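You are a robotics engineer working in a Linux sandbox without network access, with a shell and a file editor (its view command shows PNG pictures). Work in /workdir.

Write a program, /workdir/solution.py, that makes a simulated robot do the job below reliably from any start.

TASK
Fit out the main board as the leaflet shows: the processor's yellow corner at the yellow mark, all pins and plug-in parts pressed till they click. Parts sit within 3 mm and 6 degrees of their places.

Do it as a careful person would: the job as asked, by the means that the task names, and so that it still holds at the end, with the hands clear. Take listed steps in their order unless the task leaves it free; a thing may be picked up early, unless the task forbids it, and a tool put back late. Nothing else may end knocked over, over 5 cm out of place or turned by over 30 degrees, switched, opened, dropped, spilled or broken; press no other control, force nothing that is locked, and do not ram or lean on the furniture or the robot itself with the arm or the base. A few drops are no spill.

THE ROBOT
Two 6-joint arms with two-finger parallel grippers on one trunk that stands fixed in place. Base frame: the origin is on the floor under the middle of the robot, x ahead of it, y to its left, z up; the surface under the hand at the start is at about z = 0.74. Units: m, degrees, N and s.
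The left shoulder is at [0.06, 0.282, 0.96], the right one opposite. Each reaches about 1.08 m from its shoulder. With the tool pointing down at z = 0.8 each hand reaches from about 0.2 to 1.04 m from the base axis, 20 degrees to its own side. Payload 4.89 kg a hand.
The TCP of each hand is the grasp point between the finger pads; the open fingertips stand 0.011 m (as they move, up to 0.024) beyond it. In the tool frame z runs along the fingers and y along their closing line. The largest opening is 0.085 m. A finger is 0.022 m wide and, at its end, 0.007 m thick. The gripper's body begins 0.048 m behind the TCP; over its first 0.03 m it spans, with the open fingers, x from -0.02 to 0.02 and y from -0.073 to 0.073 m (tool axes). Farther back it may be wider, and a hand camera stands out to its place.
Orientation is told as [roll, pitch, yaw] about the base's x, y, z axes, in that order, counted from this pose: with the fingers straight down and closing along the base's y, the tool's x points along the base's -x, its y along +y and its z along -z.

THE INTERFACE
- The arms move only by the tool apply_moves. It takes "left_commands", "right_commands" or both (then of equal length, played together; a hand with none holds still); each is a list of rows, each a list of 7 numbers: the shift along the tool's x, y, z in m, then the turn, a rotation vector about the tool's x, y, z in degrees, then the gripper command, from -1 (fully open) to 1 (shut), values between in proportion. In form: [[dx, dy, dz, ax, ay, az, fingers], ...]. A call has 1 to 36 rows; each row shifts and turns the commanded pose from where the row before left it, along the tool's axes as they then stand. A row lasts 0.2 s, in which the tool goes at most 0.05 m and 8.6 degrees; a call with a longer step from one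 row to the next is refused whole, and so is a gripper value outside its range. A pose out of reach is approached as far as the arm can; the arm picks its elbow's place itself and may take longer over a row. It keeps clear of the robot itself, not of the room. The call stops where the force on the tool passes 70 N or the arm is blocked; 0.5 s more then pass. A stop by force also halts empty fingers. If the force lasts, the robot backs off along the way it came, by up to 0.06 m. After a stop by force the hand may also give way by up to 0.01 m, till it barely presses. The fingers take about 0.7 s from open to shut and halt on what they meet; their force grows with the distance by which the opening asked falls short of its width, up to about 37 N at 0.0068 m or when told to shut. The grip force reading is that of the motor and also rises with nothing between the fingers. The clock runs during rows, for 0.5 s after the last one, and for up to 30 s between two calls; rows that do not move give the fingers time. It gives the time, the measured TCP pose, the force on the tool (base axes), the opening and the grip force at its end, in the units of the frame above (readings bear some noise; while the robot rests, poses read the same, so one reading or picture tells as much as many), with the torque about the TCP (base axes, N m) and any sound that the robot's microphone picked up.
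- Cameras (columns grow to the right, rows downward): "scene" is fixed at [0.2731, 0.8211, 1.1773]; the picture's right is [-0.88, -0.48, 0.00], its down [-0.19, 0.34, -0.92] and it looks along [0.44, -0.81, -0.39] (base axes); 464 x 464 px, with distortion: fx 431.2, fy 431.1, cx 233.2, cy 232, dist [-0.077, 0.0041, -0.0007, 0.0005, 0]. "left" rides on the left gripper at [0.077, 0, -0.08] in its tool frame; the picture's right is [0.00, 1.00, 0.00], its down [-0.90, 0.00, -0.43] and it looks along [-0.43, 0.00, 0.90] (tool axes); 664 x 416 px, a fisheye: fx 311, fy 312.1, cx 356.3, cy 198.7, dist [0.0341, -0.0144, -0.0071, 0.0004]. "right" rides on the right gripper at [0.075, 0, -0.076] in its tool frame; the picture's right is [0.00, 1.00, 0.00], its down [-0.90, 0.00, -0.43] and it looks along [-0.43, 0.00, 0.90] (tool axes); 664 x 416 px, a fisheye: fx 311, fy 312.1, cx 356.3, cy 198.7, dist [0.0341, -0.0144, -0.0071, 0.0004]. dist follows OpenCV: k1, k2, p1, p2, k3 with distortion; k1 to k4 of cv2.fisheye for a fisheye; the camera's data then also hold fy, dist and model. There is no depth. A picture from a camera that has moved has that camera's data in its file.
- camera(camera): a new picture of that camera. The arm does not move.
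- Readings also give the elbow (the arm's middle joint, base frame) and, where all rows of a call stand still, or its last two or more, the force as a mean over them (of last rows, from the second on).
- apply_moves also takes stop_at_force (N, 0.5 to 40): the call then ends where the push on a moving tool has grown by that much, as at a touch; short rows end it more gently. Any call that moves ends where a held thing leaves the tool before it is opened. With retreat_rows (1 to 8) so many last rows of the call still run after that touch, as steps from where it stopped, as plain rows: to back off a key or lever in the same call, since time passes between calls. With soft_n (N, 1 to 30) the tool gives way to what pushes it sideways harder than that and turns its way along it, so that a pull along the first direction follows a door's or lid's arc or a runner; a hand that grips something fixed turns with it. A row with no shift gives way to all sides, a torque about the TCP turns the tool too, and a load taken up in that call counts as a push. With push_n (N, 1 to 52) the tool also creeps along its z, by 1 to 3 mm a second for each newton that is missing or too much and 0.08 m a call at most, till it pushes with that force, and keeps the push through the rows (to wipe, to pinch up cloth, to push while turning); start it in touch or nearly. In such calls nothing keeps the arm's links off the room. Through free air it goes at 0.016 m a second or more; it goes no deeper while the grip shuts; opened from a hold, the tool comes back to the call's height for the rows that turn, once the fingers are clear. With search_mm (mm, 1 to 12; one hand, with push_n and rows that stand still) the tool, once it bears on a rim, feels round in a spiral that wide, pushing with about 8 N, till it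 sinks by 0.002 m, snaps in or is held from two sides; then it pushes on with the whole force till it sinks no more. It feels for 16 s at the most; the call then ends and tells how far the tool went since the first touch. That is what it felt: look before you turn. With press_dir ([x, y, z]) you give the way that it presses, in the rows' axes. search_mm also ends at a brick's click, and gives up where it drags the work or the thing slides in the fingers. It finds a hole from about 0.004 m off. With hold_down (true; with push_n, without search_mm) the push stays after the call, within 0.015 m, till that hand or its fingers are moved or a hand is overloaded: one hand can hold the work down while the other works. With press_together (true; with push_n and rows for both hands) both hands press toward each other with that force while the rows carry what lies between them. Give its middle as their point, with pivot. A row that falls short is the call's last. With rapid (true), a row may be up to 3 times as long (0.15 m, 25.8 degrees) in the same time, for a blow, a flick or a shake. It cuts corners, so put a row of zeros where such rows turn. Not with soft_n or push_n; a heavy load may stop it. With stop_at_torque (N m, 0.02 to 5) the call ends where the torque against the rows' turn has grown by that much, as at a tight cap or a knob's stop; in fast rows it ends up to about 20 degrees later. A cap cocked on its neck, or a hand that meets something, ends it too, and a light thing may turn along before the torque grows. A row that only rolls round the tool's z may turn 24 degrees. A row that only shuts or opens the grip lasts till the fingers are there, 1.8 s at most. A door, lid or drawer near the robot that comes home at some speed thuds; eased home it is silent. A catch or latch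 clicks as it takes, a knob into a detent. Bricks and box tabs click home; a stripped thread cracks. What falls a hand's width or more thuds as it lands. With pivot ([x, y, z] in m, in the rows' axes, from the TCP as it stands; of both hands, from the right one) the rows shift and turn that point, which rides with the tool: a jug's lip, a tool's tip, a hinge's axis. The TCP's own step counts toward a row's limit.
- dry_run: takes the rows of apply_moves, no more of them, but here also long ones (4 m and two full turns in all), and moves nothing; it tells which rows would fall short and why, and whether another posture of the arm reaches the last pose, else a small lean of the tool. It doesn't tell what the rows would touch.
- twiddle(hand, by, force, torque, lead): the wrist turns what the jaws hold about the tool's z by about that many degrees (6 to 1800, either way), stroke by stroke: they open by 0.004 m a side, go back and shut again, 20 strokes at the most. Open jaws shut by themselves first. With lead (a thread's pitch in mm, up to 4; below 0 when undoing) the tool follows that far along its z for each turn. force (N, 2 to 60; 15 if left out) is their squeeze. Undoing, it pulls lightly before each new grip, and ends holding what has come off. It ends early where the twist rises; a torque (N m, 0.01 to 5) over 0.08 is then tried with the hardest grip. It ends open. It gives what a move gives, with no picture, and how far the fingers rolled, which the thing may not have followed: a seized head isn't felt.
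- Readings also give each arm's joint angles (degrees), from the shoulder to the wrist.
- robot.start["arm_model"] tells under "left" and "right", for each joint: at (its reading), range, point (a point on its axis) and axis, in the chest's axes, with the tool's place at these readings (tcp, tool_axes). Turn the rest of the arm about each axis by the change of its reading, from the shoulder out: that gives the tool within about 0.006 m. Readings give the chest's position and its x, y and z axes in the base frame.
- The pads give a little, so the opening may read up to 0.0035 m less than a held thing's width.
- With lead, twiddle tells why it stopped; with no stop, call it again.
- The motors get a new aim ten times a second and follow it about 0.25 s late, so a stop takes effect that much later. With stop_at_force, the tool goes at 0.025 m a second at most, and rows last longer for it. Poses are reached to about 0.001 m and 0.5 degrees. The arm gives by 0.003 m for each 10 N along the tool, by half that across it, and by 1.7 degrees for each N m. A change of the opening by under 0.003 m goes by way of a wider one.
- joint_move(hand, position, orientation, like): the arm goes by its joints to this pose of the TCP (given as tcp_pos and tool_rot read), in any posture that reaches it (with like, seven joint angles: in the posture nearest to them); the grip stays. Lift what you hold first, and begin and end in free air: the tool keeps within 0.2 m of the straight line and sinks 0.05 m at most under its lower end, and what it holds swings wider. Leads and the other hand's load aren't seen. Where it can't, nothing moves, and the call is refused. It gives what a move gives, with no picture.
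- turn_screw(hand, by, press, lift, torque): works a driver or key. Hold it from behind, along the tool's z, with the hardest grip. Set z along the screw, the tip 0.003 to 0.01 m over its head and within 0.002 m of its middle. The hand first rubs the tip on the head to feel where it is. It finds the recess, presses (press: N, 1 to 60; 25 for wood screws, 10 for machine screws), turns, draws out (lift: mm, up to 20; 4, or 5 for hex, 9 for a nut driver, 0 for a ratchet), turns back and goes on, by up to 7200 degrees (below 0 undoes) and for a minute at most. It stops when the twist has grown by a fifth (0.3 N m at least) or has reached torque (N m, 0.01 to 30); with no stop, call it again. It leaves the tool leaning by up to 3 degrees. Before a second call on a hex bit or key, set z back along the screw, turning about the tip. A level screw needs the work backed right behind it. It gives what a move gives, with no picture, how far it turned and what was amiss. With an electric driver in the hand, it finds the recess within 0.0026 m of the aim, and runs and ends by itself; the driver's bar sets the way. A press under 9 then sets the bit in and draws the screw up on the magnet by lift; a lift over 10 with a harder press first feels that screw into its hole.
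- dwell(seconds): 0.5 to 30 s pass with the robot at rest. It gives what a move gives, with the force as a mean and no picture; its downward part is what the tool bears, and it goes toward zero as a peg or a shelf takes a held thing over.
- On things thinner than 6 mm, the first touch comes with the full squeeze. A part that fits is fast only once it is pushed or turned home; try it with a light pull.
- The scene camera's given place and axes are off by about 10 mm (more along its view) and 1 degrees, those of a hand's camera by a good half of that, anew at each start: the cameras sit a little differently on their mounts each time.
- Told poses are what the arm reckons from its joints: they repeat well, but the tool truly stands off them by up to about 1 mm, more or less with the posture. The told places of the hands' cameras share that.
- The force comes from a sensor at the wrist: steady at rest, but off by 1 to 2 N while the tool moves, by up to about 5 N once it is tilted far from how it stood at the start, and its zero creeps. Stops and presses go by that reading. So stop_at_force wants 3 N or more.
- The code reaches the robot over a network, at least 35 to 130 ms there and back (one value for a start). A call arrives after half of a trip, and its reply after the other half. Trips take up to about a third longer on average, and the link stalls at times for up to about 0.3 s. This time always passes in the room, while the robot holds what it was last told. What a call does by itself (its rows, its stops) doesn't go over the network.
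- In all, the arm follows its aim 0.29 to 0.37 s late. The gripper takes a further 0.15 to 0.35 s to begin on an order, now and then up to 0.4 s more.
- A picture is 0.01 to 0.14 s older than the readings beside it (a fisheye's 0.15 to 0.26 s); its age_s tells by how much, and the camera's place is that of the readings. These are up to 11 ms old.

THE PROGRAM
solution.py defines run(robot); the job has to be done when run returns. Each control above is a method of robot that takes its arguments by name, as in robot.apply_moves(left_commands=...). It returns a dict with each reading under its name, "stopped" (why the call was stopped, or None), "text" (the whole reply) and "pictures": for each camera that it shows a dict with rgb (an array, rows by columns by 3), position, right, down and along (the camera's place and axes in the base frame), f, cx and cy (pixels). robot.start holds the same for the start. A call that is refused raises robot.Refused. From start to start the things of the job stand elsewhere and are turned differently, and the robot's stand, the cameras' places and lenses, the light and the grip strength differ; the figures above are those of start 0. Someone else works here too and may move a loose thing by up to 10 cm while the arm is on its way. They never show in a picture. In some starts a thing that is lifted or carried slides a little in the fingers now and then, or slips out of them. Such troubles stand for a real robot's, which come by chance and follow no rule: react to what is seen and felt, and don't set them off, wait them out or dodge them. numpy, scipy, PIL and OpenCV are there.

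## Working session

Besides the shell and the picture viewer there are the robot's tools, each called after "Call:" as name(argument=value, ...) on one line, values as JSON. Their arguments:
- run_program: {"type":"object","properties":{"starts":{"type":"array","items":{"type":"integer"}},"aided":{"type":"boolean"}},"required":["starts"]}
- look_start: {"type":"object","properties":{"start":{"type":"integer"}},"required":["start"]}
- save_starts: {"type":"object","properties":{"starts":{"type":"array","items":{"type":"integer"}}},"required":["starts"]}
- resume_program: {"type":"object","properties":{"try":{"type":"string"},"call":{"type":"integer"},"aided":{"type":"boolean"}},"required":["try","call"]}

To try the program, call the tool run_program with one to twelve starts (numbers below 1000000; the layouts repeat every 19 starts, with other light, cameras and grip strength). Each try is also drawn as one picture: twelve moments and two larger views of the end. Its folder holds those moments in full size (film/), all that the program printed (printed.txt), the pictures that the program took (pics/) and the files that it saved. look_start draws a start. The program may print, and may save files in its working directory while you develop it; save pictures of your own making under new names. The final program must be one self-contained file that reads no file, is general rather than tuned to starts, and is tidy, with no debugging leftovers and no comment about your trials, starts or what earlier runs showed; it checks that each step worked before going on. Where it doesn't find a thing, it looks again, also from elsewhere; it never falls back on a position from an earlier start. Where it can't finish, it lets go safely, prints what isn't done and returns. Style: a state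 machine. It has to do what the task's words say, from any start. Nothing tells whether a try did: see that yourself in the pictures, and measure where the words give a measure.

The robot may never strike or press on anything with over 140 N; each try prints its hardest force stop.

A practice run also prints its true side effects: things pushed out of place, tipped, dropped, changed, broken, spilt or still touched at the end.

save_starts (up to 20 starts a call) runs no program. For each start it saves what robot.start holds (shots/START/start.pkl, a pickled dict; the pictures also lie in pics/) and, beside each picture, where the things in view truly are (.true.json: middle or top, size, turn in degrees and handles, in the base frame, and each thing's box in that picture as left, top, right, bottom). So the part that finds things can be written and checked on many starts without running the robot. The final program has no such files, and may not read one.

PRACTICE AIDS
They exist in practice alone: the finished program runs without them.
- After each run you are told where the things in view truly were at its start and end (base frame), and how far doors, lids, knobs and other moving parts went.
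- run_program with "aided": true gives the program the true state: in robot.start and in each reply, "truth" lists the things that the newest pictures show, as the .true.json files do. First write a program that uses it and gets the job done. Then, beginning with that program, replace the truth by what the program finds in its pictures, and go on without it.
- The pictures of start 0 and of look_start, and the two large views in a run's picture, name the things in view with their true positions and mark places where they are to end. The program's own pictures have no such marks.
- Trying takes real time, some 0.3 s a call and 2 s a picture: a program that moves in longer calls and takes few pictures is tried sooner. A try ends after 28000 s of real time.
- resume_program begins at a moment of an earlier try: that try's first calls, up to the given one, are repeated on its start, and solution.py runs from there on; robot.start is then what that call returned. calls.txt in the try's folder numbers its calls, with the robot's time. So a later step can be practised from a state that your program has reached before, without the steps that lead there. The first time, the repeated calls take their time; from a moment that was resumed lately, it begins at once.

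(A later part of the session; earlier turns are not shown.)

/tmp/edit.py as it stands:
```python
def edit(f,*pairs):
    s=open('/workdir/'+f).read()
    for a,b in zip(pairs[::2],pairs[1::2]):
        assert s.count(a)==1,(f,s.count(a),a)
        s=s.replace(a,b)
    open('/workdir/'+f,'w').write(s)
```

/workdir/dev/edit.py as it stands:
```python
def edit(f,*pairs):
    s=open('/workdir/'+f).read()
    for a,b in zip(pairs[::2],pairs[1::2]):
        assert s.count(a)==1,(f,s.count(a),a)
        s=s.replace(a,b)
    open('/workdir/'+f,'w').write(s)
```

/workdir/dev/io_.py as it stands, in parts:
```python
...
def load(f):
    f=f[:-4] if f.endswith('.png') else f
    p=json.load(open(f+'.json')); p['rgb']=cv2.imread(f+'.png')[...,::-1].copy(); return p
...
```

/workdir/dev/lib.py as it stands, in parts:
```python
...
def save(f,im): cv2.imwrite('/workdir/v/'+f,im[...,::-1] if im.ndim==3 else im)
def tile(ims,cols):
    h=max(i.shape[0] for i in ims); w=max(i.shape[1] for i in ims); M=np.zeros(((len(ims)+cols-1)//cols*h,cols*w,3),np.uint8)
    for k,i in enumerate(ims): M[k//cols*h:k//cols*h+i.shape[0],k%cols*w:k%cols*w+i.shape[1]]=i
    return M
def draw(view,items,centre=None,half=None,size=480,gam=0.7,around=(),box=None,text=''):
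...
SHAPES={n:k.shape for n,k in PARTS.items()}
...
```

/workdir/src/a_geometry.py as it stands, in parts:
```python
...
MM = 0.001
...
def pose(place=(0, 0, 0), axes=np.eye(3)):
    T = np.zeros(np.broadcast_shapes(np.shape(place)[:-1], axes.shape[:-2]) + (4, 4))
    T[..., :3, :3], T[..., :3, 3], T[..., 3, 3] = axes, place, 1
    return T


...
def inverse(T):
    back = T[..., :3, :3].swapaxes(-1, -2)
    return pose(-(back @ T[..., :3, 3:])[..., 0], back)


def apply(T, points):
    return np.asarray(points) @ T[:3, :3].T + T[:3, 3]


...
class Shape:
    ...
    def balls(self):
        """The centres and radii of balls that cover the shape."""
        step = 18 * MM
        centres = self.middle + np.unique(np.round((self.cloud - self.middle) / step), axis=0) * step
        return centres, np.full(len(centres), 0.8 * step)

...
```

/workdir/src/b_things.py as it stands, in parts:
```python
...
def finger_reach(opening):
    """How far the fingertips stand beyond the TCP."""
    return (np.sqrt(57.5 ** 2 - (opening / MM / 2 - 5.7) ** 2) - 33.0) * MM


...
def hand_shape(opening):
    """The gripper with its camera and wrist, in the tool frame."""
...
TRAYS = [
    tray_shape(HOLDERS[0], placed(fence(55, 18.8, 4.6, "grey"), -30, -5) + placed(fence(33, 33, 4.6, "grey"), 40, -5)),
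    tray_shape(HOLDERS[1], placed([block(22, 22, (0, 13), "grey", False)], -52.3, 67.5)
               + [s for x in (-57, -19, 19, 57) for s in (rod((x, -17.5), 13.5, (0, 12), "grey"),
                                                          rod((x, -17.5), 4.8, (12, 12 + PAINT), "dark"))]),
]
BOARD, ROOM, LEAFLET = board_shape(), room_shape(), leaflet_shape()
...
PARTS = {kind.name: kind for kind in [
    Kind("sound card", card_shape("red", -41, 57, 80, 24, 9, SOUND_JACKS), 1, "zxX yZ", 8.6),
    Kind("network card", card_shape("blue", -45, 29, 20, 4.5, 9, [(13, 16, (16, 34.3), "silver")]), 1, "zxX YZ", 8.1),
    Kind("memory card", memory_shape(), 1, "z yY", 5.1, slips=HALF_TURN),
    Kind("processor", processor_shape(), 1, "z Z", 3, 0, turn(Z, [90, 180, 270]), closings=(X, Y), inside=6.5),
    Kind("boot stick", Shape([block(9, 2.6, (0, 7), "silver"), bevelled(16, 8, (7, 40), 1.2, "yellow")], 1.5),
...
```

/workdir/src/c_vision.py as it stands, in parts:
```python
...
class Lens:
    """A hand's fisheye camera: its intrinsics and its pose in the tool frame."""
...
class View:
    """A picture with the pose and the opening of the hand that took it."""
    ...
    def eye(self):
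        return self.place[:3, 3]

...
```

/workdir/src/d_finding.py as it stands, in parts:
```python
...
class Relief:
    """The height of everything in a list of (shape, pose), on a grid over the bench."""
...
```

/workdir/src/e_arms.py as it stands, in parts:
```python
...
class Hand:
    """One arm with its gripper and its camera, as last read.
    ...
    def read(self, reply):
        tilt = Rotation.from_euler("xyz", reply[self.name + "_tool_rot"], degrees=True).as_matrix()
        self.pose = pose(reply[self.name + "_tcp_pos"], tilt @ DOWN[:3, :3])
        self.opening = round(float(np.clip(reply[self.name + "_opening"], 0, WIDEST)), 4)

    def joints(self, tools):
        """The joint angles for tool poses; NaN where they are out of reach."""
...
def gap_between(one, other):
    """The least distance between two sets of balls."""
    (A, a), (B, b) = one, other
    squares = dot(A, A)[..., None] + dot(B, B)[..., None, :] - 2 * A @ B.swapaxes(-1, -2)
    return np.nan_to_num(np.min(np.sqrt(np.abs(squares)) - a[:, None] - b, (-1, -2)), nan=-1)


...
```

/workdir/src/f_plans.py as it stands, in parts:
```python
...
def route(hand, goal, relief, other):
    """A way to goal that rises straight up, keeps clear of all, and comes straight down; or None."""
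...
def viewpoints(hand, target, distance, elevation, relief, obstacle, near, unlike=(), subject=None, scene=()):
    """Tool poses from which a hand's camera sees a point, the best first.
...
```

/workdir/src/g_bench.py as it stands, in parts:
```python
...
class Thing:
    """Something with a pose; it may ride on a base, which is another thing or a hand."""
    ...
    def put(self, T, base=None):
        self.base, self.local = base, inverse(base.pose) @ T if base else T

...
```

```bash
cd /workdir; sed -n 1,161p dev/lib.py | cut -c1-200
```

```text
import glob,os,pickle,sys,json,time
os.environ.setdefault('OPENBLAS_NUM_THREADS','1')
for _f in sorted(glob.glob('/workdir/src/[a-y]_*.py')): exec(compile(open(_f).read(),_f,'exec'))
np.set_printoptions(precision=2,suppress=True,linewidth=170)
def told_place(p): return frame(p['position'],p['along'],p['down'])
def toolpose(st,h): return pose(st[h+'_tcp_pos'],Rotation.from_euler('xyz',st[h+'_tool_rot'],degrees=True).as_matrix()@DOWN[:3,:3])
def mklens(start,h):
    if isinstance(start,int): start=pickle.load(open(f'/workdir/shots/{start}/start.pkl','rb'))
    return Lens(start['pictures'][h],toolpose(start,h))
def save(f,im): cv2.imwrite('/workdir/v/'+f,im[...,::-1] if im.ndim==3 else im)
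def tile(ims,cols):
    h=max(i.shape[0] for i in ims); w=max(i.shape[1] for i in ims); M=np.zeros(((len(ims)+cols-1)//cols*h,cols*w,3),np.uint8)
    for k,i in enumerate(ims): M[k//cols*h:k//cols*h+i.shape[0],k%cols*w:k%cols*w+i.shape[1]]=i
    return M
def draw(view,items,centre=None,half=None,size=480,gam=0.7,around=(),box=None,text=''):
    if box is None:
        c=view.pixels(np.array(centre)); r=half/np.linalg.norm(centre-view.eye)*view.lens.focus[0]; box=(c[0]-r,c[1]-r,c[0]+r,c[1]+r)
    s=size/(box[2]-box[0]); H=int((box[3]-box[1])*s)
    im=cv2.warpAffine(view.rgb,np.array([[s,0,-s*box[0]],[0,s,-s*box[1]]]),(size,H),flags=cv2.INTER_CUBIC)
    im=(255*(im/255.)**gam).astype(np.uint8)
    for shape,T in items:
        ar=[a for a in list(around)+view.hands if a[0] is not shape]
        e=Edges(view,shape,T,ar,2); m=e.pull(T,0.9)[3]
        for p,a,w,k in zip(e.pixels,e.across,e.weight,m):
            t=np.array([a[1],-a[0]])*min(0.8,4/s); q=[tuple(np.round(((p+d)-box[:2])*s*16).astype(int)) for d in (-t,t)]
            cv2.line(im,q[0],q[1],(0,255,0) if k>0.4 else (255,0,255),1,cv2.LINE_AA,4)
    cv2.putText(im,text,(3,14),0,0.5,(255,255,0),1)
    return im
def show6(T): return np.r_[T[:3,3]*1e3,np.degrees(rotation_vector(T))]
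def logviews(run,start):
    L=pickle.load(open(f'/workdir/runs/{run}/log.pkl','rb')); lens={h:mklens(start,h) for h in('left','right')}; V=[]
    for r in L:
        (h,p),=r['pictures'].items(); v=View(p['rgb'],lens[h],r['st'].get('read',told_place(p)@inverse(lens[h].told)),r['st'][h+'_opening']); v.hand=h; v.st=r['st']; V.append(v)
    return V,lens
def baviews(run,start):
    sys.path.insert(0,'/workdir/dev'); import base
    fs,cc,_=pickle.load(open(f'/workdir/runs/{run}/ba.pkl','rb')); lens={h:mklens(start,h) for h in('left','right')}; V=[]
    for f,c in zip(fs,cc):
        if '000_' in f: continue
        h='left' if 'left' in f else 'right'; p=json.load(open('/workdir/'+f[:-4]+'.json')); p['rgb']=c.rgb
        v=View(p['rgb'],lens[h],pose(c.p,c.R)@inverse(lens[h].mount),0.0853); v.hand=h; v.name=f[-13:]; V.append(v)
    return V,lens
def facefit(shape,obs,reach=3,only=None,prior=1.5,quiet=False):
    """obs: list of (view,T,around). prints face positions of each solid."""
    data={}
    for v,T,around in obs:
        e=Edges(v,shape,T,[a for a in list(around)+v.hands if a[0] is not shape],reach)
        pts,slope,_,_=e.pull(T,1); slope=slope@T[:3,:3]
        done=np.zeros(len(pts),bool)
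        for k,s in list(enumerate(shape.solids))[::-1]:
            if not s.sharp: continue
            q=apply(inverse(s.place),e.points); g=slope@s.place[:3,:3]; tol=2e-5
            inz=(q[:,2]>s.span[0]-tol)&(q[:,2]<s.span[1]+tol)
            cols=[(np.abs(q[:,2]-z)<tol)*g[:,2] for z in s.span]
            if s.radius:
                d=q[:,:2]-s.outline.mean(0); on=inz&(np.abs(np.linalg.norm(d,axis=1)-s.radius)<tol)
                cols+=[g[:,0],g[:,1],np.sum(unit(d)*g[:,:2],1)/2]
            else:
                st,run,out=s.sides(); D=q[:,:2]@out[:,:2].T-np.sum(out[:,:2]*st,1); on=inz&(np.abs(D.max(1))<tol)
                cols+=[(np.abs(D[:,j])<tol)*(g@out[j]) for j in range(len(out))]
            on&=~done; done|=on
            if on.any(): data.setdefault(k,[]).append((np.array(cols).T[on]*MM,e.steps[on],e.trust[on],e.weight[on]))
    res={}
    for k in sorted(data):
        if only is not None and k not in only: continue
        s=shape.solids[k]; J,S,Tr,W=[np.concatenate(c) for c in zip(*data[k])]; x=np.zeros(J.shape[1])
        for sp in list(np.geomspace(reach/2,0.5,8))+[0.5]*3:
            miss=S-(J@x)[:,None]; m=Tr*np.exp(-.5*(miss/sp)**2); r=(miss*m**2).sum(1)/((m**2).sum(1)+1e-12); w=W*m.max(1)/(m.max(1)+.3)/sp**2*0.1
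            A=J.T@(J*w[:,None])+np.eye(len(x))/prior**2; x+=np.linalg.solve(A,J.T@(w*r)-x/prior**2)
        sd=np.sqrt(np.diag(np.linalg.inv(A))); f=lambda a,d:('%.2f'%a if d<0.12 else '%.1f?'%a if d<0.5 else '(%.1f)'%a)
        o=s.place[:3,3]*1e3; ax=s.place[:3,:3]; nm=lambda n:'xyz'[np.abs(n).argmax()]
        def val(n,off): # n: world dir, off: along n
            sg=np.sign(n[np.abs(n).argmax()]); return sg*(off+n@o)
        txt=nm(ax[:,2])+'[%s %s]'%tuple(f(val(ax[:,2],s.span[i]*1e3+x[i]),sd[i]) for i in (0,1))
        if s.radius:
            c=s.outline.mean(0)*1e3; txt+=' c %s %s d %s'%(f(val(ax[:,0],c[0]+x[2]),sd[2]),f(val(ax[:,1],c[1]+x[3]),sd[3]),f(2e3*s.radius+x[4],sd[4]))
        else:
            st,run,out=s.sides(); vs=[]
            for j in range(len(out)):
                n=ax@out[j]; vs.append((nm(n) if np.abs(n).max()>.999 else '/',val(n,out[j,:2]@st[j]*1e3+x[2+j]) if np.abs(n).max()>.999 else x[2+j],sd[2+j]))
            for a in 'xyz/':
                u=sorted((b,c) for n,b,c in vs if n==a)
                if u: txt+=' %s[%s]'%(a,' '.join(f(*t) for t in u))+('c%.2f w%.2f'%((u[0][0]+u[1][0])/2,u[1][0]-u[0][0]) if len(u)==2 and a!='/' else '')
        if not quiet: print(k,s.colour,txt,'m%.2f'%np.average(m.max(1),weights=W))
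        res[k]=x
    return res
sys.path.insert(0,'/workdir/dev')
def srun(s): return ('007' if s<10 else '008')+f'_start{s}'
def struth(s):
    L=pickle.load(open(f'/workdir/runs/{srun(s)}/log.pkl','rb')); T={}
    for l in L:
        for t in l['truth']: T[(t['name'],tuple(t['centre']))]=t
    return [T[k] for k in sorted(T)]
def boardpose(tr):
    t=[t for t in tr if t['name']=='main board'][0]; return pose((*t['centre'][:2],BOARD_Z),turn(Z,t['yaw'])[:3,:3])
def mounterr(l): return show6(inverse(l.told)@l.mount)
MATXY=[(x/100,y/100) for x,y in zip([76,66,71,66,61,71,66,61,71,66,76,66,86,61,66,61,66,76,66],[4,4,14,14,9,9,4,9,4,4,4,4,4,4,4,4,4,14,4])]
def survey(s):
    V,lens=logviews(srun(s),s); M=pickle.load(open('/workdir/dev/mounts.pkl','rb'))
    for h in lens: lens[h].mount=M[s,h][0]
    return V,lens,M[s,'right'][1]
def orthov(V,c,w,h,res,z=0.748,pw=30,step=0.05):
    u,v=np.meshgrid((np.arange(int(w/res))+.5)*res-w/2,h/2-(np.arange(int(h/res))+.5)*res)
    P=np.dstack([c[0]+v,c[1]-u,0*u+z]); acc=np.zeros(P.shape); W=np.zeros(P.shape[:2])
    for vw in V:
        px=vw.pixels(P); m=vw.lens.shows(px)&~((px[...,1]>245)&(np.abs(px[...,0]-vw.lens.centre[0])>75))&(px[...,1]<370)
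        d=unit(vw.eye-P)[...,2]; wt=m*d**pw; acc+=cv2.remap(vw.rgb,px.astype(np.float32),None,cv2.INTER_CUBIC)*wt[...,None]; W+=wt
    im=(255*(acc/(W[...,None]+1e-40)/255.)**0.75).astype(np.uint8)
    if step:
        ov=im.copy(); H,Wd=im.shape[:2]
        for k in range(-40,60):
            x=int(round(Wd/2-(k*step-c[1])/res-.5)); y=int(round(H/2-(k*step-c[0])/res-.5))
            if 0<=x<Wd: cv2.line(ov,(x,0),(x,H),(255,255,0),1); cv2.putText(im,'%d'%round(k*step*1e3),(x+2,12),0,0.4,(255,0,0),1)
            if 0<=y<H: cv2.line(ov,(0,y),(Wd,y),(255,255,0),1); cv2.putText(im,'%d'%round(k*step*1e3),(2,y-2),0,0.4,(255,0,0),1)
        im=cv2.addWeighted(im,0.85,ov,0.15,0)
    return im
def shown(s,run='009'):
    V,lens=logviews(f'{run}_start{s}',s); M=pickle.load(open('/workdir/dev/mounts.pkl','rb'))
    for h in lens: lens[h].mount=M[s,h][0]
    for v in V:
        v.tag=v.st['tag']; v.others=[(hand_shape(round(v.st['other'][1],4)),v.st['other'][0])]
    return V
def rectv(v,T,xr,yr,res,step=10,gam=0.7,text=''):
    """plane z=0 of T; x right, y up; ranges mm"""
    xs=np.arange(xr[0],xr[1],res)+res/2; ys=np.arange(yr[1],yr[0],-res)-res/2
    u,w=np.meshgrid(xs,ys); P=apply(T,np.dstack([u,w,0*u])*MM)
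    vs=v if isinstance(v,list) else [v]
    im=np.mean([cv2.remap(q.rgb,q.pixels(P).astype(np.float32),None,cv2.INTER_CUBIC) for q in vs],0)
    im=(255*(im/255.)**gam).astype(np.uint8); ov=im.copy(); H,W=im.shape[:2]
    if step:
      for k in range(-60,60):
        x=int(round((k*step-xr[0])/res-.5)); y=int(round((yr[1]-k*step)/res-.5))
        if 0<=x<W: cv2.line(ov,(x,0),(x,H),(255,255,0),1); cv2.putText(im,'%d'%(k*step),(x+2,12),0,0.4,(0,255,255),1)
        if 0<=y<H: cv2.line(ov,(0,y),(W,y),(255,255,0),1); cv2.putText(im,'%d'%(k*step),(2,y-2),0,0.4,(0,255,255),1)
    im=cv2.addWeighted(im,0.85,ov,0.15,0); cv2.putText(im,text,(3,H-5),0,0.5,(255,255,0),1)
    return im
def handfix(v):
    """the other hand's true pose in this view, by its fingers"""
    sh,H=v.others[0]; o=v.others; v.others=[]
    f=Fit(sh,H,[v],(2,2,2,.5,.5,.5),reaches=(5,3,2),centre=H[:3,3]); v.others=[(sh,f.pose)]; return f
def tri(vs,pts,off,half,size):
    """pts: {index:(u,v) within crop}; gives point in the holder's tool frame, mm"""
    A=np.zeros((3,3)); b=np.zeros(3); R=[]
    for i,(u,w) in pts.items():
        v=vs[i]; H=v.others[0][1]; C=apply(H,(0,0,off)); c=v.pixels(C); r=half/np.linalg.norm(C-v.eye)*v.lens.focus[0]
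        d=v.rays(c-r+np.array([u%size,w%size])*2*r/size)@H[:3,:3]; e=apply(inverse(H),v.eye); P=np.eye(3)-np.outer(d,d); A+=P; b+=P@e; R.append((P,e))
    p=np.linalg.solve(A,b); return p*1e3, max(np.linalg.norm(P@(p-e)) for P,e in R)*1e3
def showviews(s,name):
    vs=[v for v in shown(s) if v.tag==name+' show']
    for v in vs: handfix(v)
    return vs
SHAPES={n:k.shape for n,k in PARTS.items()}
def truescene(s,V,B):
    tr=struth(s); g=lambda n:[t for t in tr if t['name']==n]
    M=pose((MATXY[s][0]-.003,MATXY[s][1],TABLE_Z))
    a=g('security module')[0]; m=g('memory card')[0]; p=g('processor')[0]
    T1=pose((*a['centre'][:2],0.744))@turn(Z,a['yaw'])@shift(0,52); T2=pose((*p['centre'][:2],0.744))@turn(Z,m['yaw'])@shift(52.3,-67.5)
    sc=[(ROOM,M),(LEAFLET,M@shift(178)),(BOARD,B),(TRAYS[0],T1),(TRAYS[1],T2)]
    for T,H in ((T1,HOLDERS[0][2:6]),(T2,HOLDERS[1][:3])):
        sc+=[(SHAPES[n],T@shift(*p)@turn(Z,y)) for n,p,y in H]
    return sc
```

```bash
cd /workdir; sed -n 5,32p runs/013_start12/log.txt | cut -c1-220; sed -n 58,70p runs/013_start12/calls.txt | cut -c1-200; ls runs/013_start12 runs/013_start12/pics | head -30; cat runs/013_start12/pics/076_right.json 2>/dev/null | head -30
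```

```text
   74.4 #47      r 3 {} moved (0.5 0.5 0.1)  F (0.2 0.5 0.3) op 20.5/20.0  
   78.2 #49    stock 14 views; missing [] mounts ['(-0.1 0.6 -1.6)(0.1 -0.0 0.2)', '(-2.7 1.2 5.4)(0.2 0.6 -0.4)']
   78.2 #49 == CHOOSE  [('boot stick', (-99, -47, 0.7))] cpu 48 mem 396
   78.2 #49   LOOK  
   78.2 #49    plan left 3.8 [w16 tip(0,0,20) t2 g6.5 s0.0 c2.6]
  112.5 #51   APPROACH  
  114.6 #52      l 3 {} moved (0.1 0.0 0.1)  F (-1.9 1.3 0.4) op 29.0/29.0  
  119.5 #53      off by (-1.4 1.6 1.5)(-0.2 -0.2 -0.2)
  122.9 #55    sight True held (-0.3 -0.5 2.0)(-2.0 -0.0 1.6) ev1 score 0.49/103 truth(0.1 0.3 1.1) tilt 1/0
  122.9 #55    plan left 3.8 [w16 tip(0,0,20) t1 g6.5 s0.0 c2.5]
  122.9 #55   PICK  
  128.6 #57      l 9 {'stop_at_force': 5} moved (0.2 0.0 -40.0)  F (-0.6 0.4 0.6) op 29.0/29.0  
  130.3 #58      l 3 {} moved (-0.3 0.1 -0.1)  F (-0.3 0.3 0.3) op 15.8/0.0  
  132.3 #59   CARRY  
  132.3 #59   ALIGN  w16 tip(0,-0,20) t0 g6.5 s0.0 c1.3
  138.6 #62   RECOVER the right camera has no free view 
  138.6 #62   CARRY  
  138.6 #62   ALIGN  w16 tip(0,-0,20) t0 g6.5 s0.0 c1.3
  153.6 #67    anchor (-0.3 0.2 0.0)(0.0 0.0 -0.0) ['(0.0 0.0 0.7)(0.1 -0.1 -0.0)', '(-0.4 0.9 -1.0)(-0.0 -0.1 -0.0)'] elev [60, 24] dist [152, 274]
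  153.6 #67    load True (-0.6 0.8 2.1)(4.5 0.8 0.6) ev2 score 0.49/45 truth(0.5 0.9 -1.0) tilt 5/1
  153.6 #67   ALIGN  w16 tip(0,-0,20) t0 g6.5 s0.0 c1.3
  156.3 #70    anchor (-0.2 -0.1 0.0)(0.0 0.0 0.1) ['(0.0 -0.0 0.7)(0.1 -0.2 -0.0)', '(-0.6 1.0 -0.9)(0.0 -0.1 0.2)'] elev [63, 24] dist [151, 274]
  156.3 #70    load True (0.4 -0.3 0.7)(0.2 -0.7 -0.1) ev3 score 0.53/47 truth(0.5 0.9 -1.8) tilt 1/6
  156.3 #70   SEAT  
  160.3 #72      l 9 {'stop_at_force': 4} moved (-0.4 0.8 -3.0) at (-0.1 0.7 7.8)(0.1 -0.0 0.1) F (0.2 0.6 0.7) op 15.8/0.0 stopped in row 5 (left hand): TOUCH; the commanded pose now lies on the row's line, as far along
  162.5 #73      l 7 {'push_n': 13, 'soft_n': 2} moved (-0.1 0.0 -4.4) at (-0.0 0.6 3.4)(-0.1 -0.2 0.1) F (-0.4 0.3 8.5) op 15.8/0.0  ['heard: snap']
  162.5 #73   RELEASE  
  164.9 #74      l 3 {} moved (0.0 0.0 0.0)  F (0.0 0.5 0.3) op 28.7/28.8  
58 130.3 s apply_moves
59 132.3 s apply_moves
60 136.8 s apply_moves
61 138.6 s apply_moves
62 138.7 s camera
63 144.1 s apply_moves
64 145.9 s apply_moves
65 146.0 s camera
66 153.6 s apply_moves
67 153.7 s camera
68 156.3 s apply_moves
69 156.4 s camera
70 156.5 s camera
runs/013_start12:
calls.txt
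events.pkl
film
film.png
log.txt
pics
printed.txt
solution.py

runs/013_start12/pics:
000_left.json
000_left.png
000_right.json
000_right.png
000_scene.json
000_scene.png
002_left.json
002_left.png
004_right.json
004_right.png
007_left.json
007_left.png
009_left.json
009_left.png
011_left.json
011_left.png
014_left.json
014_left.png
016_left.json
```

```bash
cd /workdir; cat >> dev/lib.py <<'EOF'
def shape_of(n):
    if not isinstance(n,str): return hand_shape(round(float(n),4))
    return SHAPES.get(n) or dict(ROOM=ROOM,LEAFLET=LEAFLET,BOARD=BOARD,T0=TRAYS[0],T1=TRAYS[1])[n]
def unnamed(sc): return [(shape_of(n),T) for n,T in sc]
_L={}
def runlens(run,h):
    if (run,h) not in _L:
        p=json.load(open(f'/workdir/runs/{run}/pics/000_{h}.json')); p['rgb']=np.zeros((416,664,3)); _L[run,h]=Lens(p,np.eye(4))
    return _L[run,h]
def evview(run,r):
    l=runlens(run,r['hand']); l.mount=r['mount']
    v=View(cv2.imread(f"/workdir/runs/{run}/pics/{r['call']:03d}_{r['hand']}.png")[...,::-1].copy(),l,r['tool'],r['opening'],unnamed(r['others'])); v.hand=r['hand']; v.call=r['call']; return v
def events(run): return pickle.load(open(f'/workdir/runs/{run}/events.pkl','rb'))
def loadev(run,i):
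    e=dict(events(run)[i]); e['views']=[evview(run,r) for r in e['views']]; e['scene']=unnamed(e['scene'])
    if 'name' in e: e['kind']=PARTS[e['name']]
    return e
def evpics(run,i,half=None,size=400,extra=False,T=None):
    e=loadev(run,i); sh=e['kind'].shape; T=e['pose'] if T is None else T; c=apply(T,sh.middle)
    return [draw(v,[(sh,T)]+(e['scene'][1:5] if extra else []),c,half or sh.radius*1.2+0.005,size,around=e['scene'],text=f'{run[4:]} ev{i} {e["tag"]} #{v.call}{v.hand[0]}') for v in e['views']]
EOF
cat > dev/ev.py <<'EOF'
# python3 dev/ev.py RUN:ev[,ev] ... [half=mm] [size=px] [cols=n] [x]
exec(open('/workdir/dev/lib.py').read())
o=dict(a.split('=') for a in sys.argv[1:] if '=' in a); ims=[]
for a in sys.argv[1:]:
    if ':' in a:
        run,l=a.split(':')
        for i in l.split(','): ims+=evpics(run,int(i),float(o.get('half',0))*MM,int(o.get('size',380)),'x' in sys.argv)
save('ev.png',tile(ims,int(o.get('cols',4))))
EOF
python3 dev/ev.py 013_start12:2,3,6,7
```

```text
[ WARN:0@0.427] global loadsave.cpp:275 findDecoder imread_('/workdir/runs/013_start12/pics/065_left.png'): can't open/read file: check file path/integrity
Traceback (most recent call last):
  File "/workdir/dev/ev.py", line 7, in <module>
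    for i in l.split(','): ims+=evpics(run,int(i),float(o.get('half',0))*MM,int(o.get('size',380)),'x' in sys.argv)
                                ~~~~~~^^^^^^^^^^^^^^^^^^^^^^^^^^^^^^^^^^^^^^^^^^^^^^^^^^^^^^^^^^^^^^^^^^^^^^^^^^^^^
  File "<string>", line 180, in evpics
  File "<string>", line 176, in loadev
  File "<string>", line 173, in evview
TypeError: 'NoneType' object is not subscriptable
```

View /workdir/v/ev.png

```text
The path /workdir/v/ev.png does not exist. Please provide a valid path.
```

```bash
cd /workdir; for s in 12 5; do ls runs/013_start$s/pics | grep png | tr '\n' ' '; echo; done; du -sh runs/013_start5; grep -c camera runs/013_start5/calls.txt
```

```text
000_left.png 000_right.png 000_scene.png 002_left.png 004_right.png 007_left.png 009_left.png 011_left.png 014_left.png 016_left.png 018_left.png 021_left.png 023_right.png 025_right.png 028_right.png 030_right.png 033_right.png 035_right.png 037_right.png 040_left.png 044_left.png 048_left.png 052_right.png 056_right.png 060_right.png 063_left.png 068_left.png 077_left.png 081_left.png 084_right.png 086_left.png 087_right.png 094_left.png 095_right.png 098_left.png 101_left.png 111_left.png 113_right.png 115_left.png 117_right.png 119_left.png 121_right.png 127_left.png 128_right.png 131_right.png 134_right.png 144_right.png 146_left.png 153_right.png 154_left.png 
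000_left.png 000_right.png 000_scene.png 002_left.png 004_right.png 007_left.png 009_left.png 011_left.png 014_left.png 016_left.png 018_left.png 021_left.png 023_left.png 026_right.png 028_right.png 030_right.png 033_right.png 035_right.png 037_right.png 040_right.png 042_right.png 045_left.png 049_left.png 053_left.png 057_right.png 061_right.png 065_right.png 068_right.png 072_right.png 081_right.png 083_left.png 090_right.png 091_left.png 094_right.png 097_right.png 106_right.png 108_left.png 115_right.png 116_left.png 119_right.png 122_right.png 131_right.png 133_right.png 135_right.png 137_right.png 140_right.png 143_right.png 154_right.png 156_right.png 159_right.png 162_right.png 165_left.png 167_left.png 169_left.png 171_left.png 174_left.png 176_left.png 178_left.png 180_left.png 183_right.png 185_right.png 188_right.png 190_right.png 192_right.png 194_right.png 196_right.png 198_right.png 201_right.png 204_right.png 207_right.png 215_left.png 217_left.png 219_left.png 221_left.png 223_left.png 225_left.png 228_left.png 230_left.png 233_right.png 235_right.png 237_right.png 239_right.png 241_right.png 243_right.png 245_right.png 248_right.png 250_right.png 253_right.png 263_left.png 264_right.png 273_left.png 275_right.png 283_left.png 284_right.png 287_left.png 291_left.png 294_left.png 303_right.png 304_left.png 312_right.png 314_right.png 316_right.png 318_right.png 322_left.png 324_left.png 326_left.png 328_left.png 330_left.png 332_left.png 334_left.png 336_left.png 340_right.png 342_right.png 345_right.png 347_right.png 349_right.png 351_right.png 353_right.png 355_right.png 357_right.png 361_right.png 364_right.png 367_right.png 379_left.png 380_right.png 388_left.png 390_right.png 398_left.png 399_right.png 
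50M	runs/013_start5
126
```

```bash
cd /workdir; python3 - <<'EOF'
exec(open('/workdir/dev/edit.py').read())
edit('dev/lib.py','''def evview(run,r):''','''@functools.lru_cache(None)
def picfiles(run):
    fs=sorted((f for f in glob.glob(f'/workdir/runs/{run}/pics/*.png') if '/000_' not in f),key=lambda f:int(os.path.basename(f).split('_')[0]))
    cs=[int(l.split()[0]) for l in open(f'/workdir/runs/{run}/calls.txt') if l.split()[-1:]==['camera']]
    return dict(zip(cs,fs))
def evview(run,r):''','''f"/workdir/runs/{run}/pics/{r['call']:03d}_{r['hand']}.png"''','''picfiles(run)[r['call']]''')
EOF
python3 dev/ev.py 013_start12:2,3,6,7
```

```text
(no output)
```

View /workdir/v/ev.png

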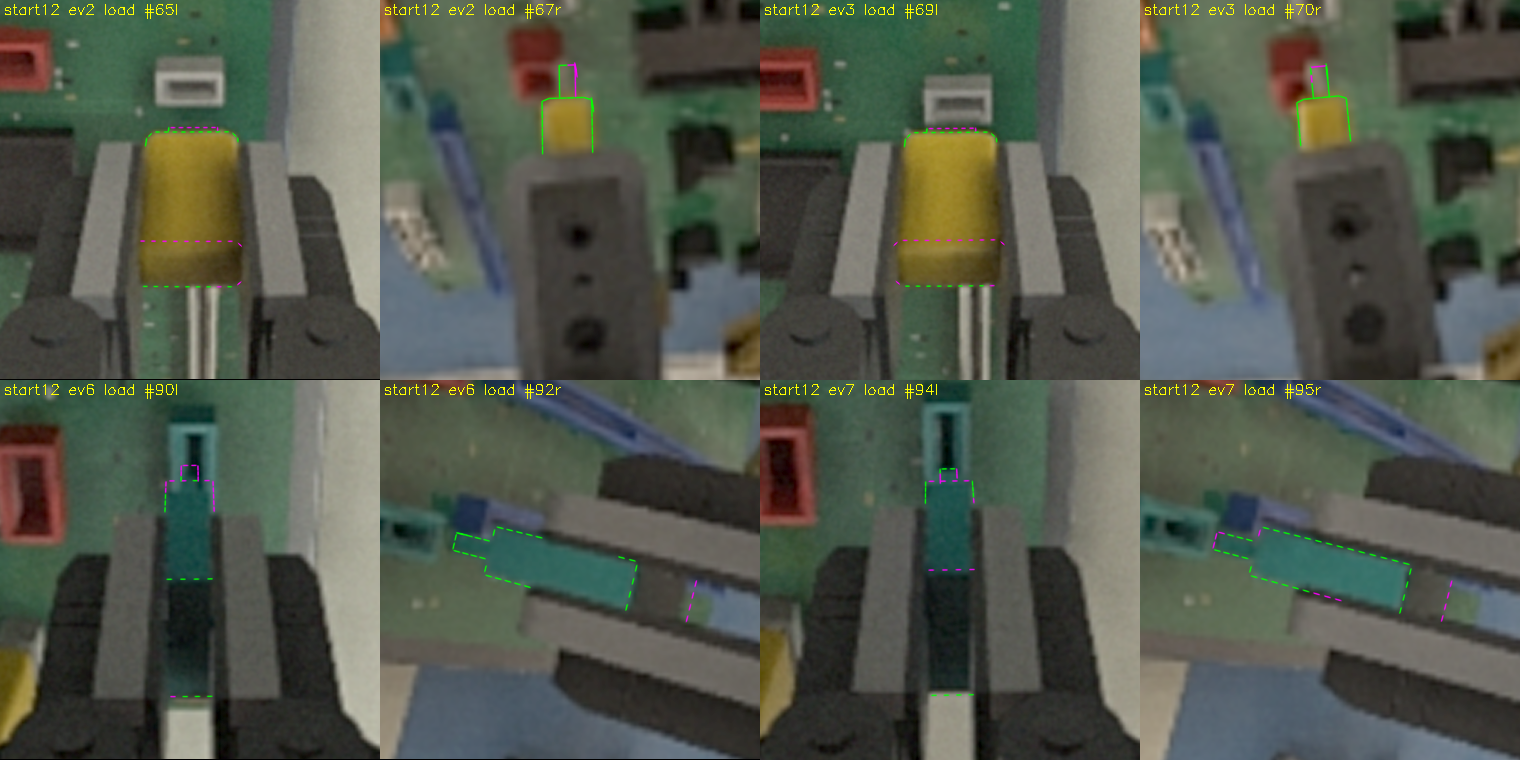

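```bash
cd /workdir; cat >> dev/lib.py <<'EOF'
def evhands(e,start=0):
    """Hand objects in the state of an event's first view"""
    st=pickle.load(open(f'/workdir/shots/{start}/start.pkl','rb')); H={h:Hand(h,st) for h in('left','right')}; v=e['views'][0]
    a=H[v.hand]; b=H['left' if v.hand=='right' else 'right']; a.pose,a.opening,a.lens=v.tool,v.opening,v.lens; a.asked=a.opening
    b.pose=v.others[0][1]; b.opening=b.asked=round(2*(v.others[0][0].solids[0].span[0]+0.1*MM),4)
    for w in e['views']:
        if w.hand==b.name: b.lens=w.lens
    if e['tag']=='load': a.load=Thing(e['kind'].shape,e['pose'],e['kind']); a.load.put(e['pose'],a); a.asked=0
    return a,b
EOF
cat > /tmp/t1.py <<'EOF'
exec(open('/workdir/dev/lib.py').read())
e=loadev('013_start12',2); a,b=evhands(e); relief=Relief(e['scene'])
print(a.name,a.pose[:3,3],a.joints(a.pose),b.pose[:3,3],b.joints(b.pose),b.opening)
target=e['pose'][:3,3]-0.006*Z
for far in (1,1.3,1.7):
    t0=time.time(); tools=viewpoints(b,target,0.15*far,33,relief,a.balls(a.pose),b.pose,[e['views'][0].eye]); print(far,len(tools),time.time()-t0)
    for T in tools[:8]:
        eye=(T@b.lens.mount)[:3,3]-target; t0=time.time()
        print('  ',eye*1e3,b.joints(T).round(),'%.3f'%gap_between(b.balls(T),a.balls(a.pose)),route(b,T,relief,a) is not None,'%.2f'%(time.time()-t0))
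EOF
python3 /tmp/t1.py
```

```text
left [0.59 0.02 0.83] [ 25.86  34.79  93.25 128.01  90.46 117.06] [ 0.42 -0.5   1.  ] [-33.7  -18.1  126.03 108.13  90.11 -33.5 ] 0.0205
1 40 0.053854942321777344
   [-72.23 107.33 109.2 ] [  53.   47.   91.  133.  143. -127.] 0.027 False 0.13
   [-103.68   14.95  104.57] [ 50.  46.  97. 156. 135. -64.] 0.034 False 0.11
   [-124.8    49.79   93.48] [ 54.  53.  89. 150. 149. -40.] 0.045 False 0.10
   [-147.48  -21.87   95.56] [ 52.  50. 109. 195. 140. -79.] 0.037 False 0.09
   [-130.16  -41.9    81.88] [ 48.  52. 113. 213. 129. -85.] 0.029 False 0.10
   [-109.21  -20.03   93.58] [ 48.  53. 109. 210. 131. -96.] 0.028 False 0.10
   [-168.26   32.29   78.05] [ 53.  47.  94. 147. 143.  -9.] 0.035 False 0.09
   [-148.4   -20.38   91.03] [ 50.  43. 106. 167. 133. -44.] 0.023 False 0.09
1.3 40 0.015825986862182617
   [-179.05    1.33  101.22] [ 52.  42. 107. 181. 137. -25.] 0.033 False 0.09
   [-183.3    39.52   90.24] [ 50.  38. 106. 173. 128.  15.] 0.027 False 0.08
   [-194.67   28.54   95.05] [ 54.  41. 104. 169. 143.  10.] 0.031 False 0.08
   [-199.64    5.36  118.91] [ 54.  38. 105. 160. 144.  -1.] 0.031 False 0.08
   [-190.51   13.02  132.8 ] [ 51.  34. 105. 159. 127.  -8.] 0.029 False 0.09
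   [-188.4    71.52   87.71] [ 53.  39.  99. 148. 143.  56.] 0.026 False 0.09
   [-195.58  -23.86  124.29] [ 53.  37. 111. 173. 137. -26.] 0.037 False 0.09
   [-190.98   64.84   81.6 ] [ 52.  39. 103. 166. 133.  34.] 0.032 False 0.09
1.7 40 0.01437997817993164
   [-202.44  -38.46  128.51] [ 29.  23. 132. 197.  90.  49.] 0.033 True 0.02
   [-229.72   56.79  130.63] [ 54.  32. 105. 156. 129.  25.] 0.029 False 0.09
   [-208.5    -8.3   136.01] [ 40.  23. 128. 192. 113.  57.] 0.033 True 0.03
   [-231.82   30.5   100.21] [ 49.  31. 118. 187. 122.  33.] 0.025 False 0.08
   [-234.64   56.88  105.79] [ 59.  43.  94. 132. 147.   8.] 0.041 False 0.09
   [-228.75   16.94  164.05] [ 52.  27. 106. 148. 123.  -1.] 0.028 False 0.09
   [-238.74  -20.45  136.09] [ 42.  22. 131. 198. 113.  46.] 0.060 True 0.01
   [-210.19   -1.92  137.29] [ 57.  39. 111. 179. 140. -50.] 0.080 False 0.10
```

```bash
cd /workdir; python3 dev/ev.py 013_start5:21,16,26 013_start1:12 half=26; python3 - <<'EOF'
exec(open('/workdir/dev/lib.py').read())
for run,i in (('013_start5',21),('013_start5',16),('013_start5',26),('013_start1',12)):
    e=loadev(run,i)
    for T in (e['before'],e['pose']):
        L=inverse(e['tool'])@T; tip=finger_reach(e['opening'])
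        print(i,e['opening'],[ (apply(L,(0,0,z*MM))-tip*Z)*1e3 for z in (2,13,23)])
EOF
```

```text
21 0.008 [array([-9.85,  0.  , -0.8 ]), array([ 1.15,  0.  , -0.8 ]), array([11.15,  0.  , -0.8 ])]
21 0.008 [array([-10.34,  -0.19,   0.67]), array([ 0.66, -0.13,  0.5 ]), array([10.66, -0.08,  0.35])]
16 0.0084 [array([10.49,  0.  , -1.71]), array([-0.51, -0.  , -1.71]), array([-10.51,  -0.  ,  -1.71])]
16 0.0084 [array([10.31, -0.06, -1.77]), array([-0.69, -0.15, -1.77]), array([-10.69,  -0.24,  -1.77])]
26 0.0046 [array([ 1.87,  0.  , -2.59]), array([12.87,  0.  , -2.59]), array([22.87,  0.  , -2.59])]
26 0.0046 [array([ 1.99,  0.08, -2.36]), array([12.98,  0.07, -2.76]), array([22.98,  0.06, -3.12])]
12 0.0088 [array([-9.59, -0.  ,  1.35]), array([ 1.03, -0.  , -1.5 ]), array([10.69, -0.  , -4.09])]
12 0.0088 [array([-10.5 ,  -0.12,   3.81]), array([ 0.07, -0.  ,  0.75]), array([ 9.67,  0.1 , -2.02])]
```

View /workdir/v/ev.png

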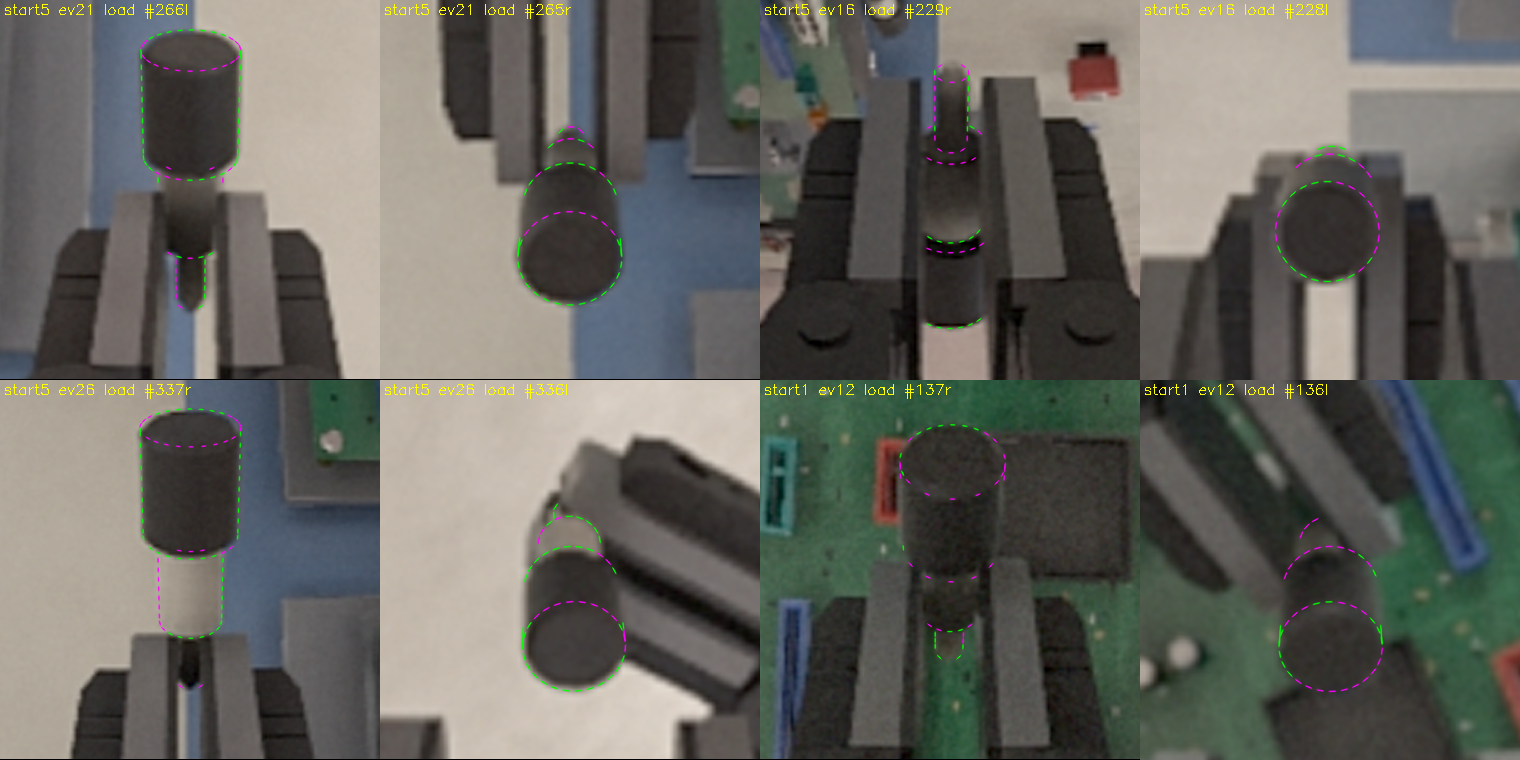

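```bash
cd /workdir; python3 dev/ev.py 013_start8:5 013_start3:7 half=90 size=380 cols=5 x
```

```text
(no output)
```

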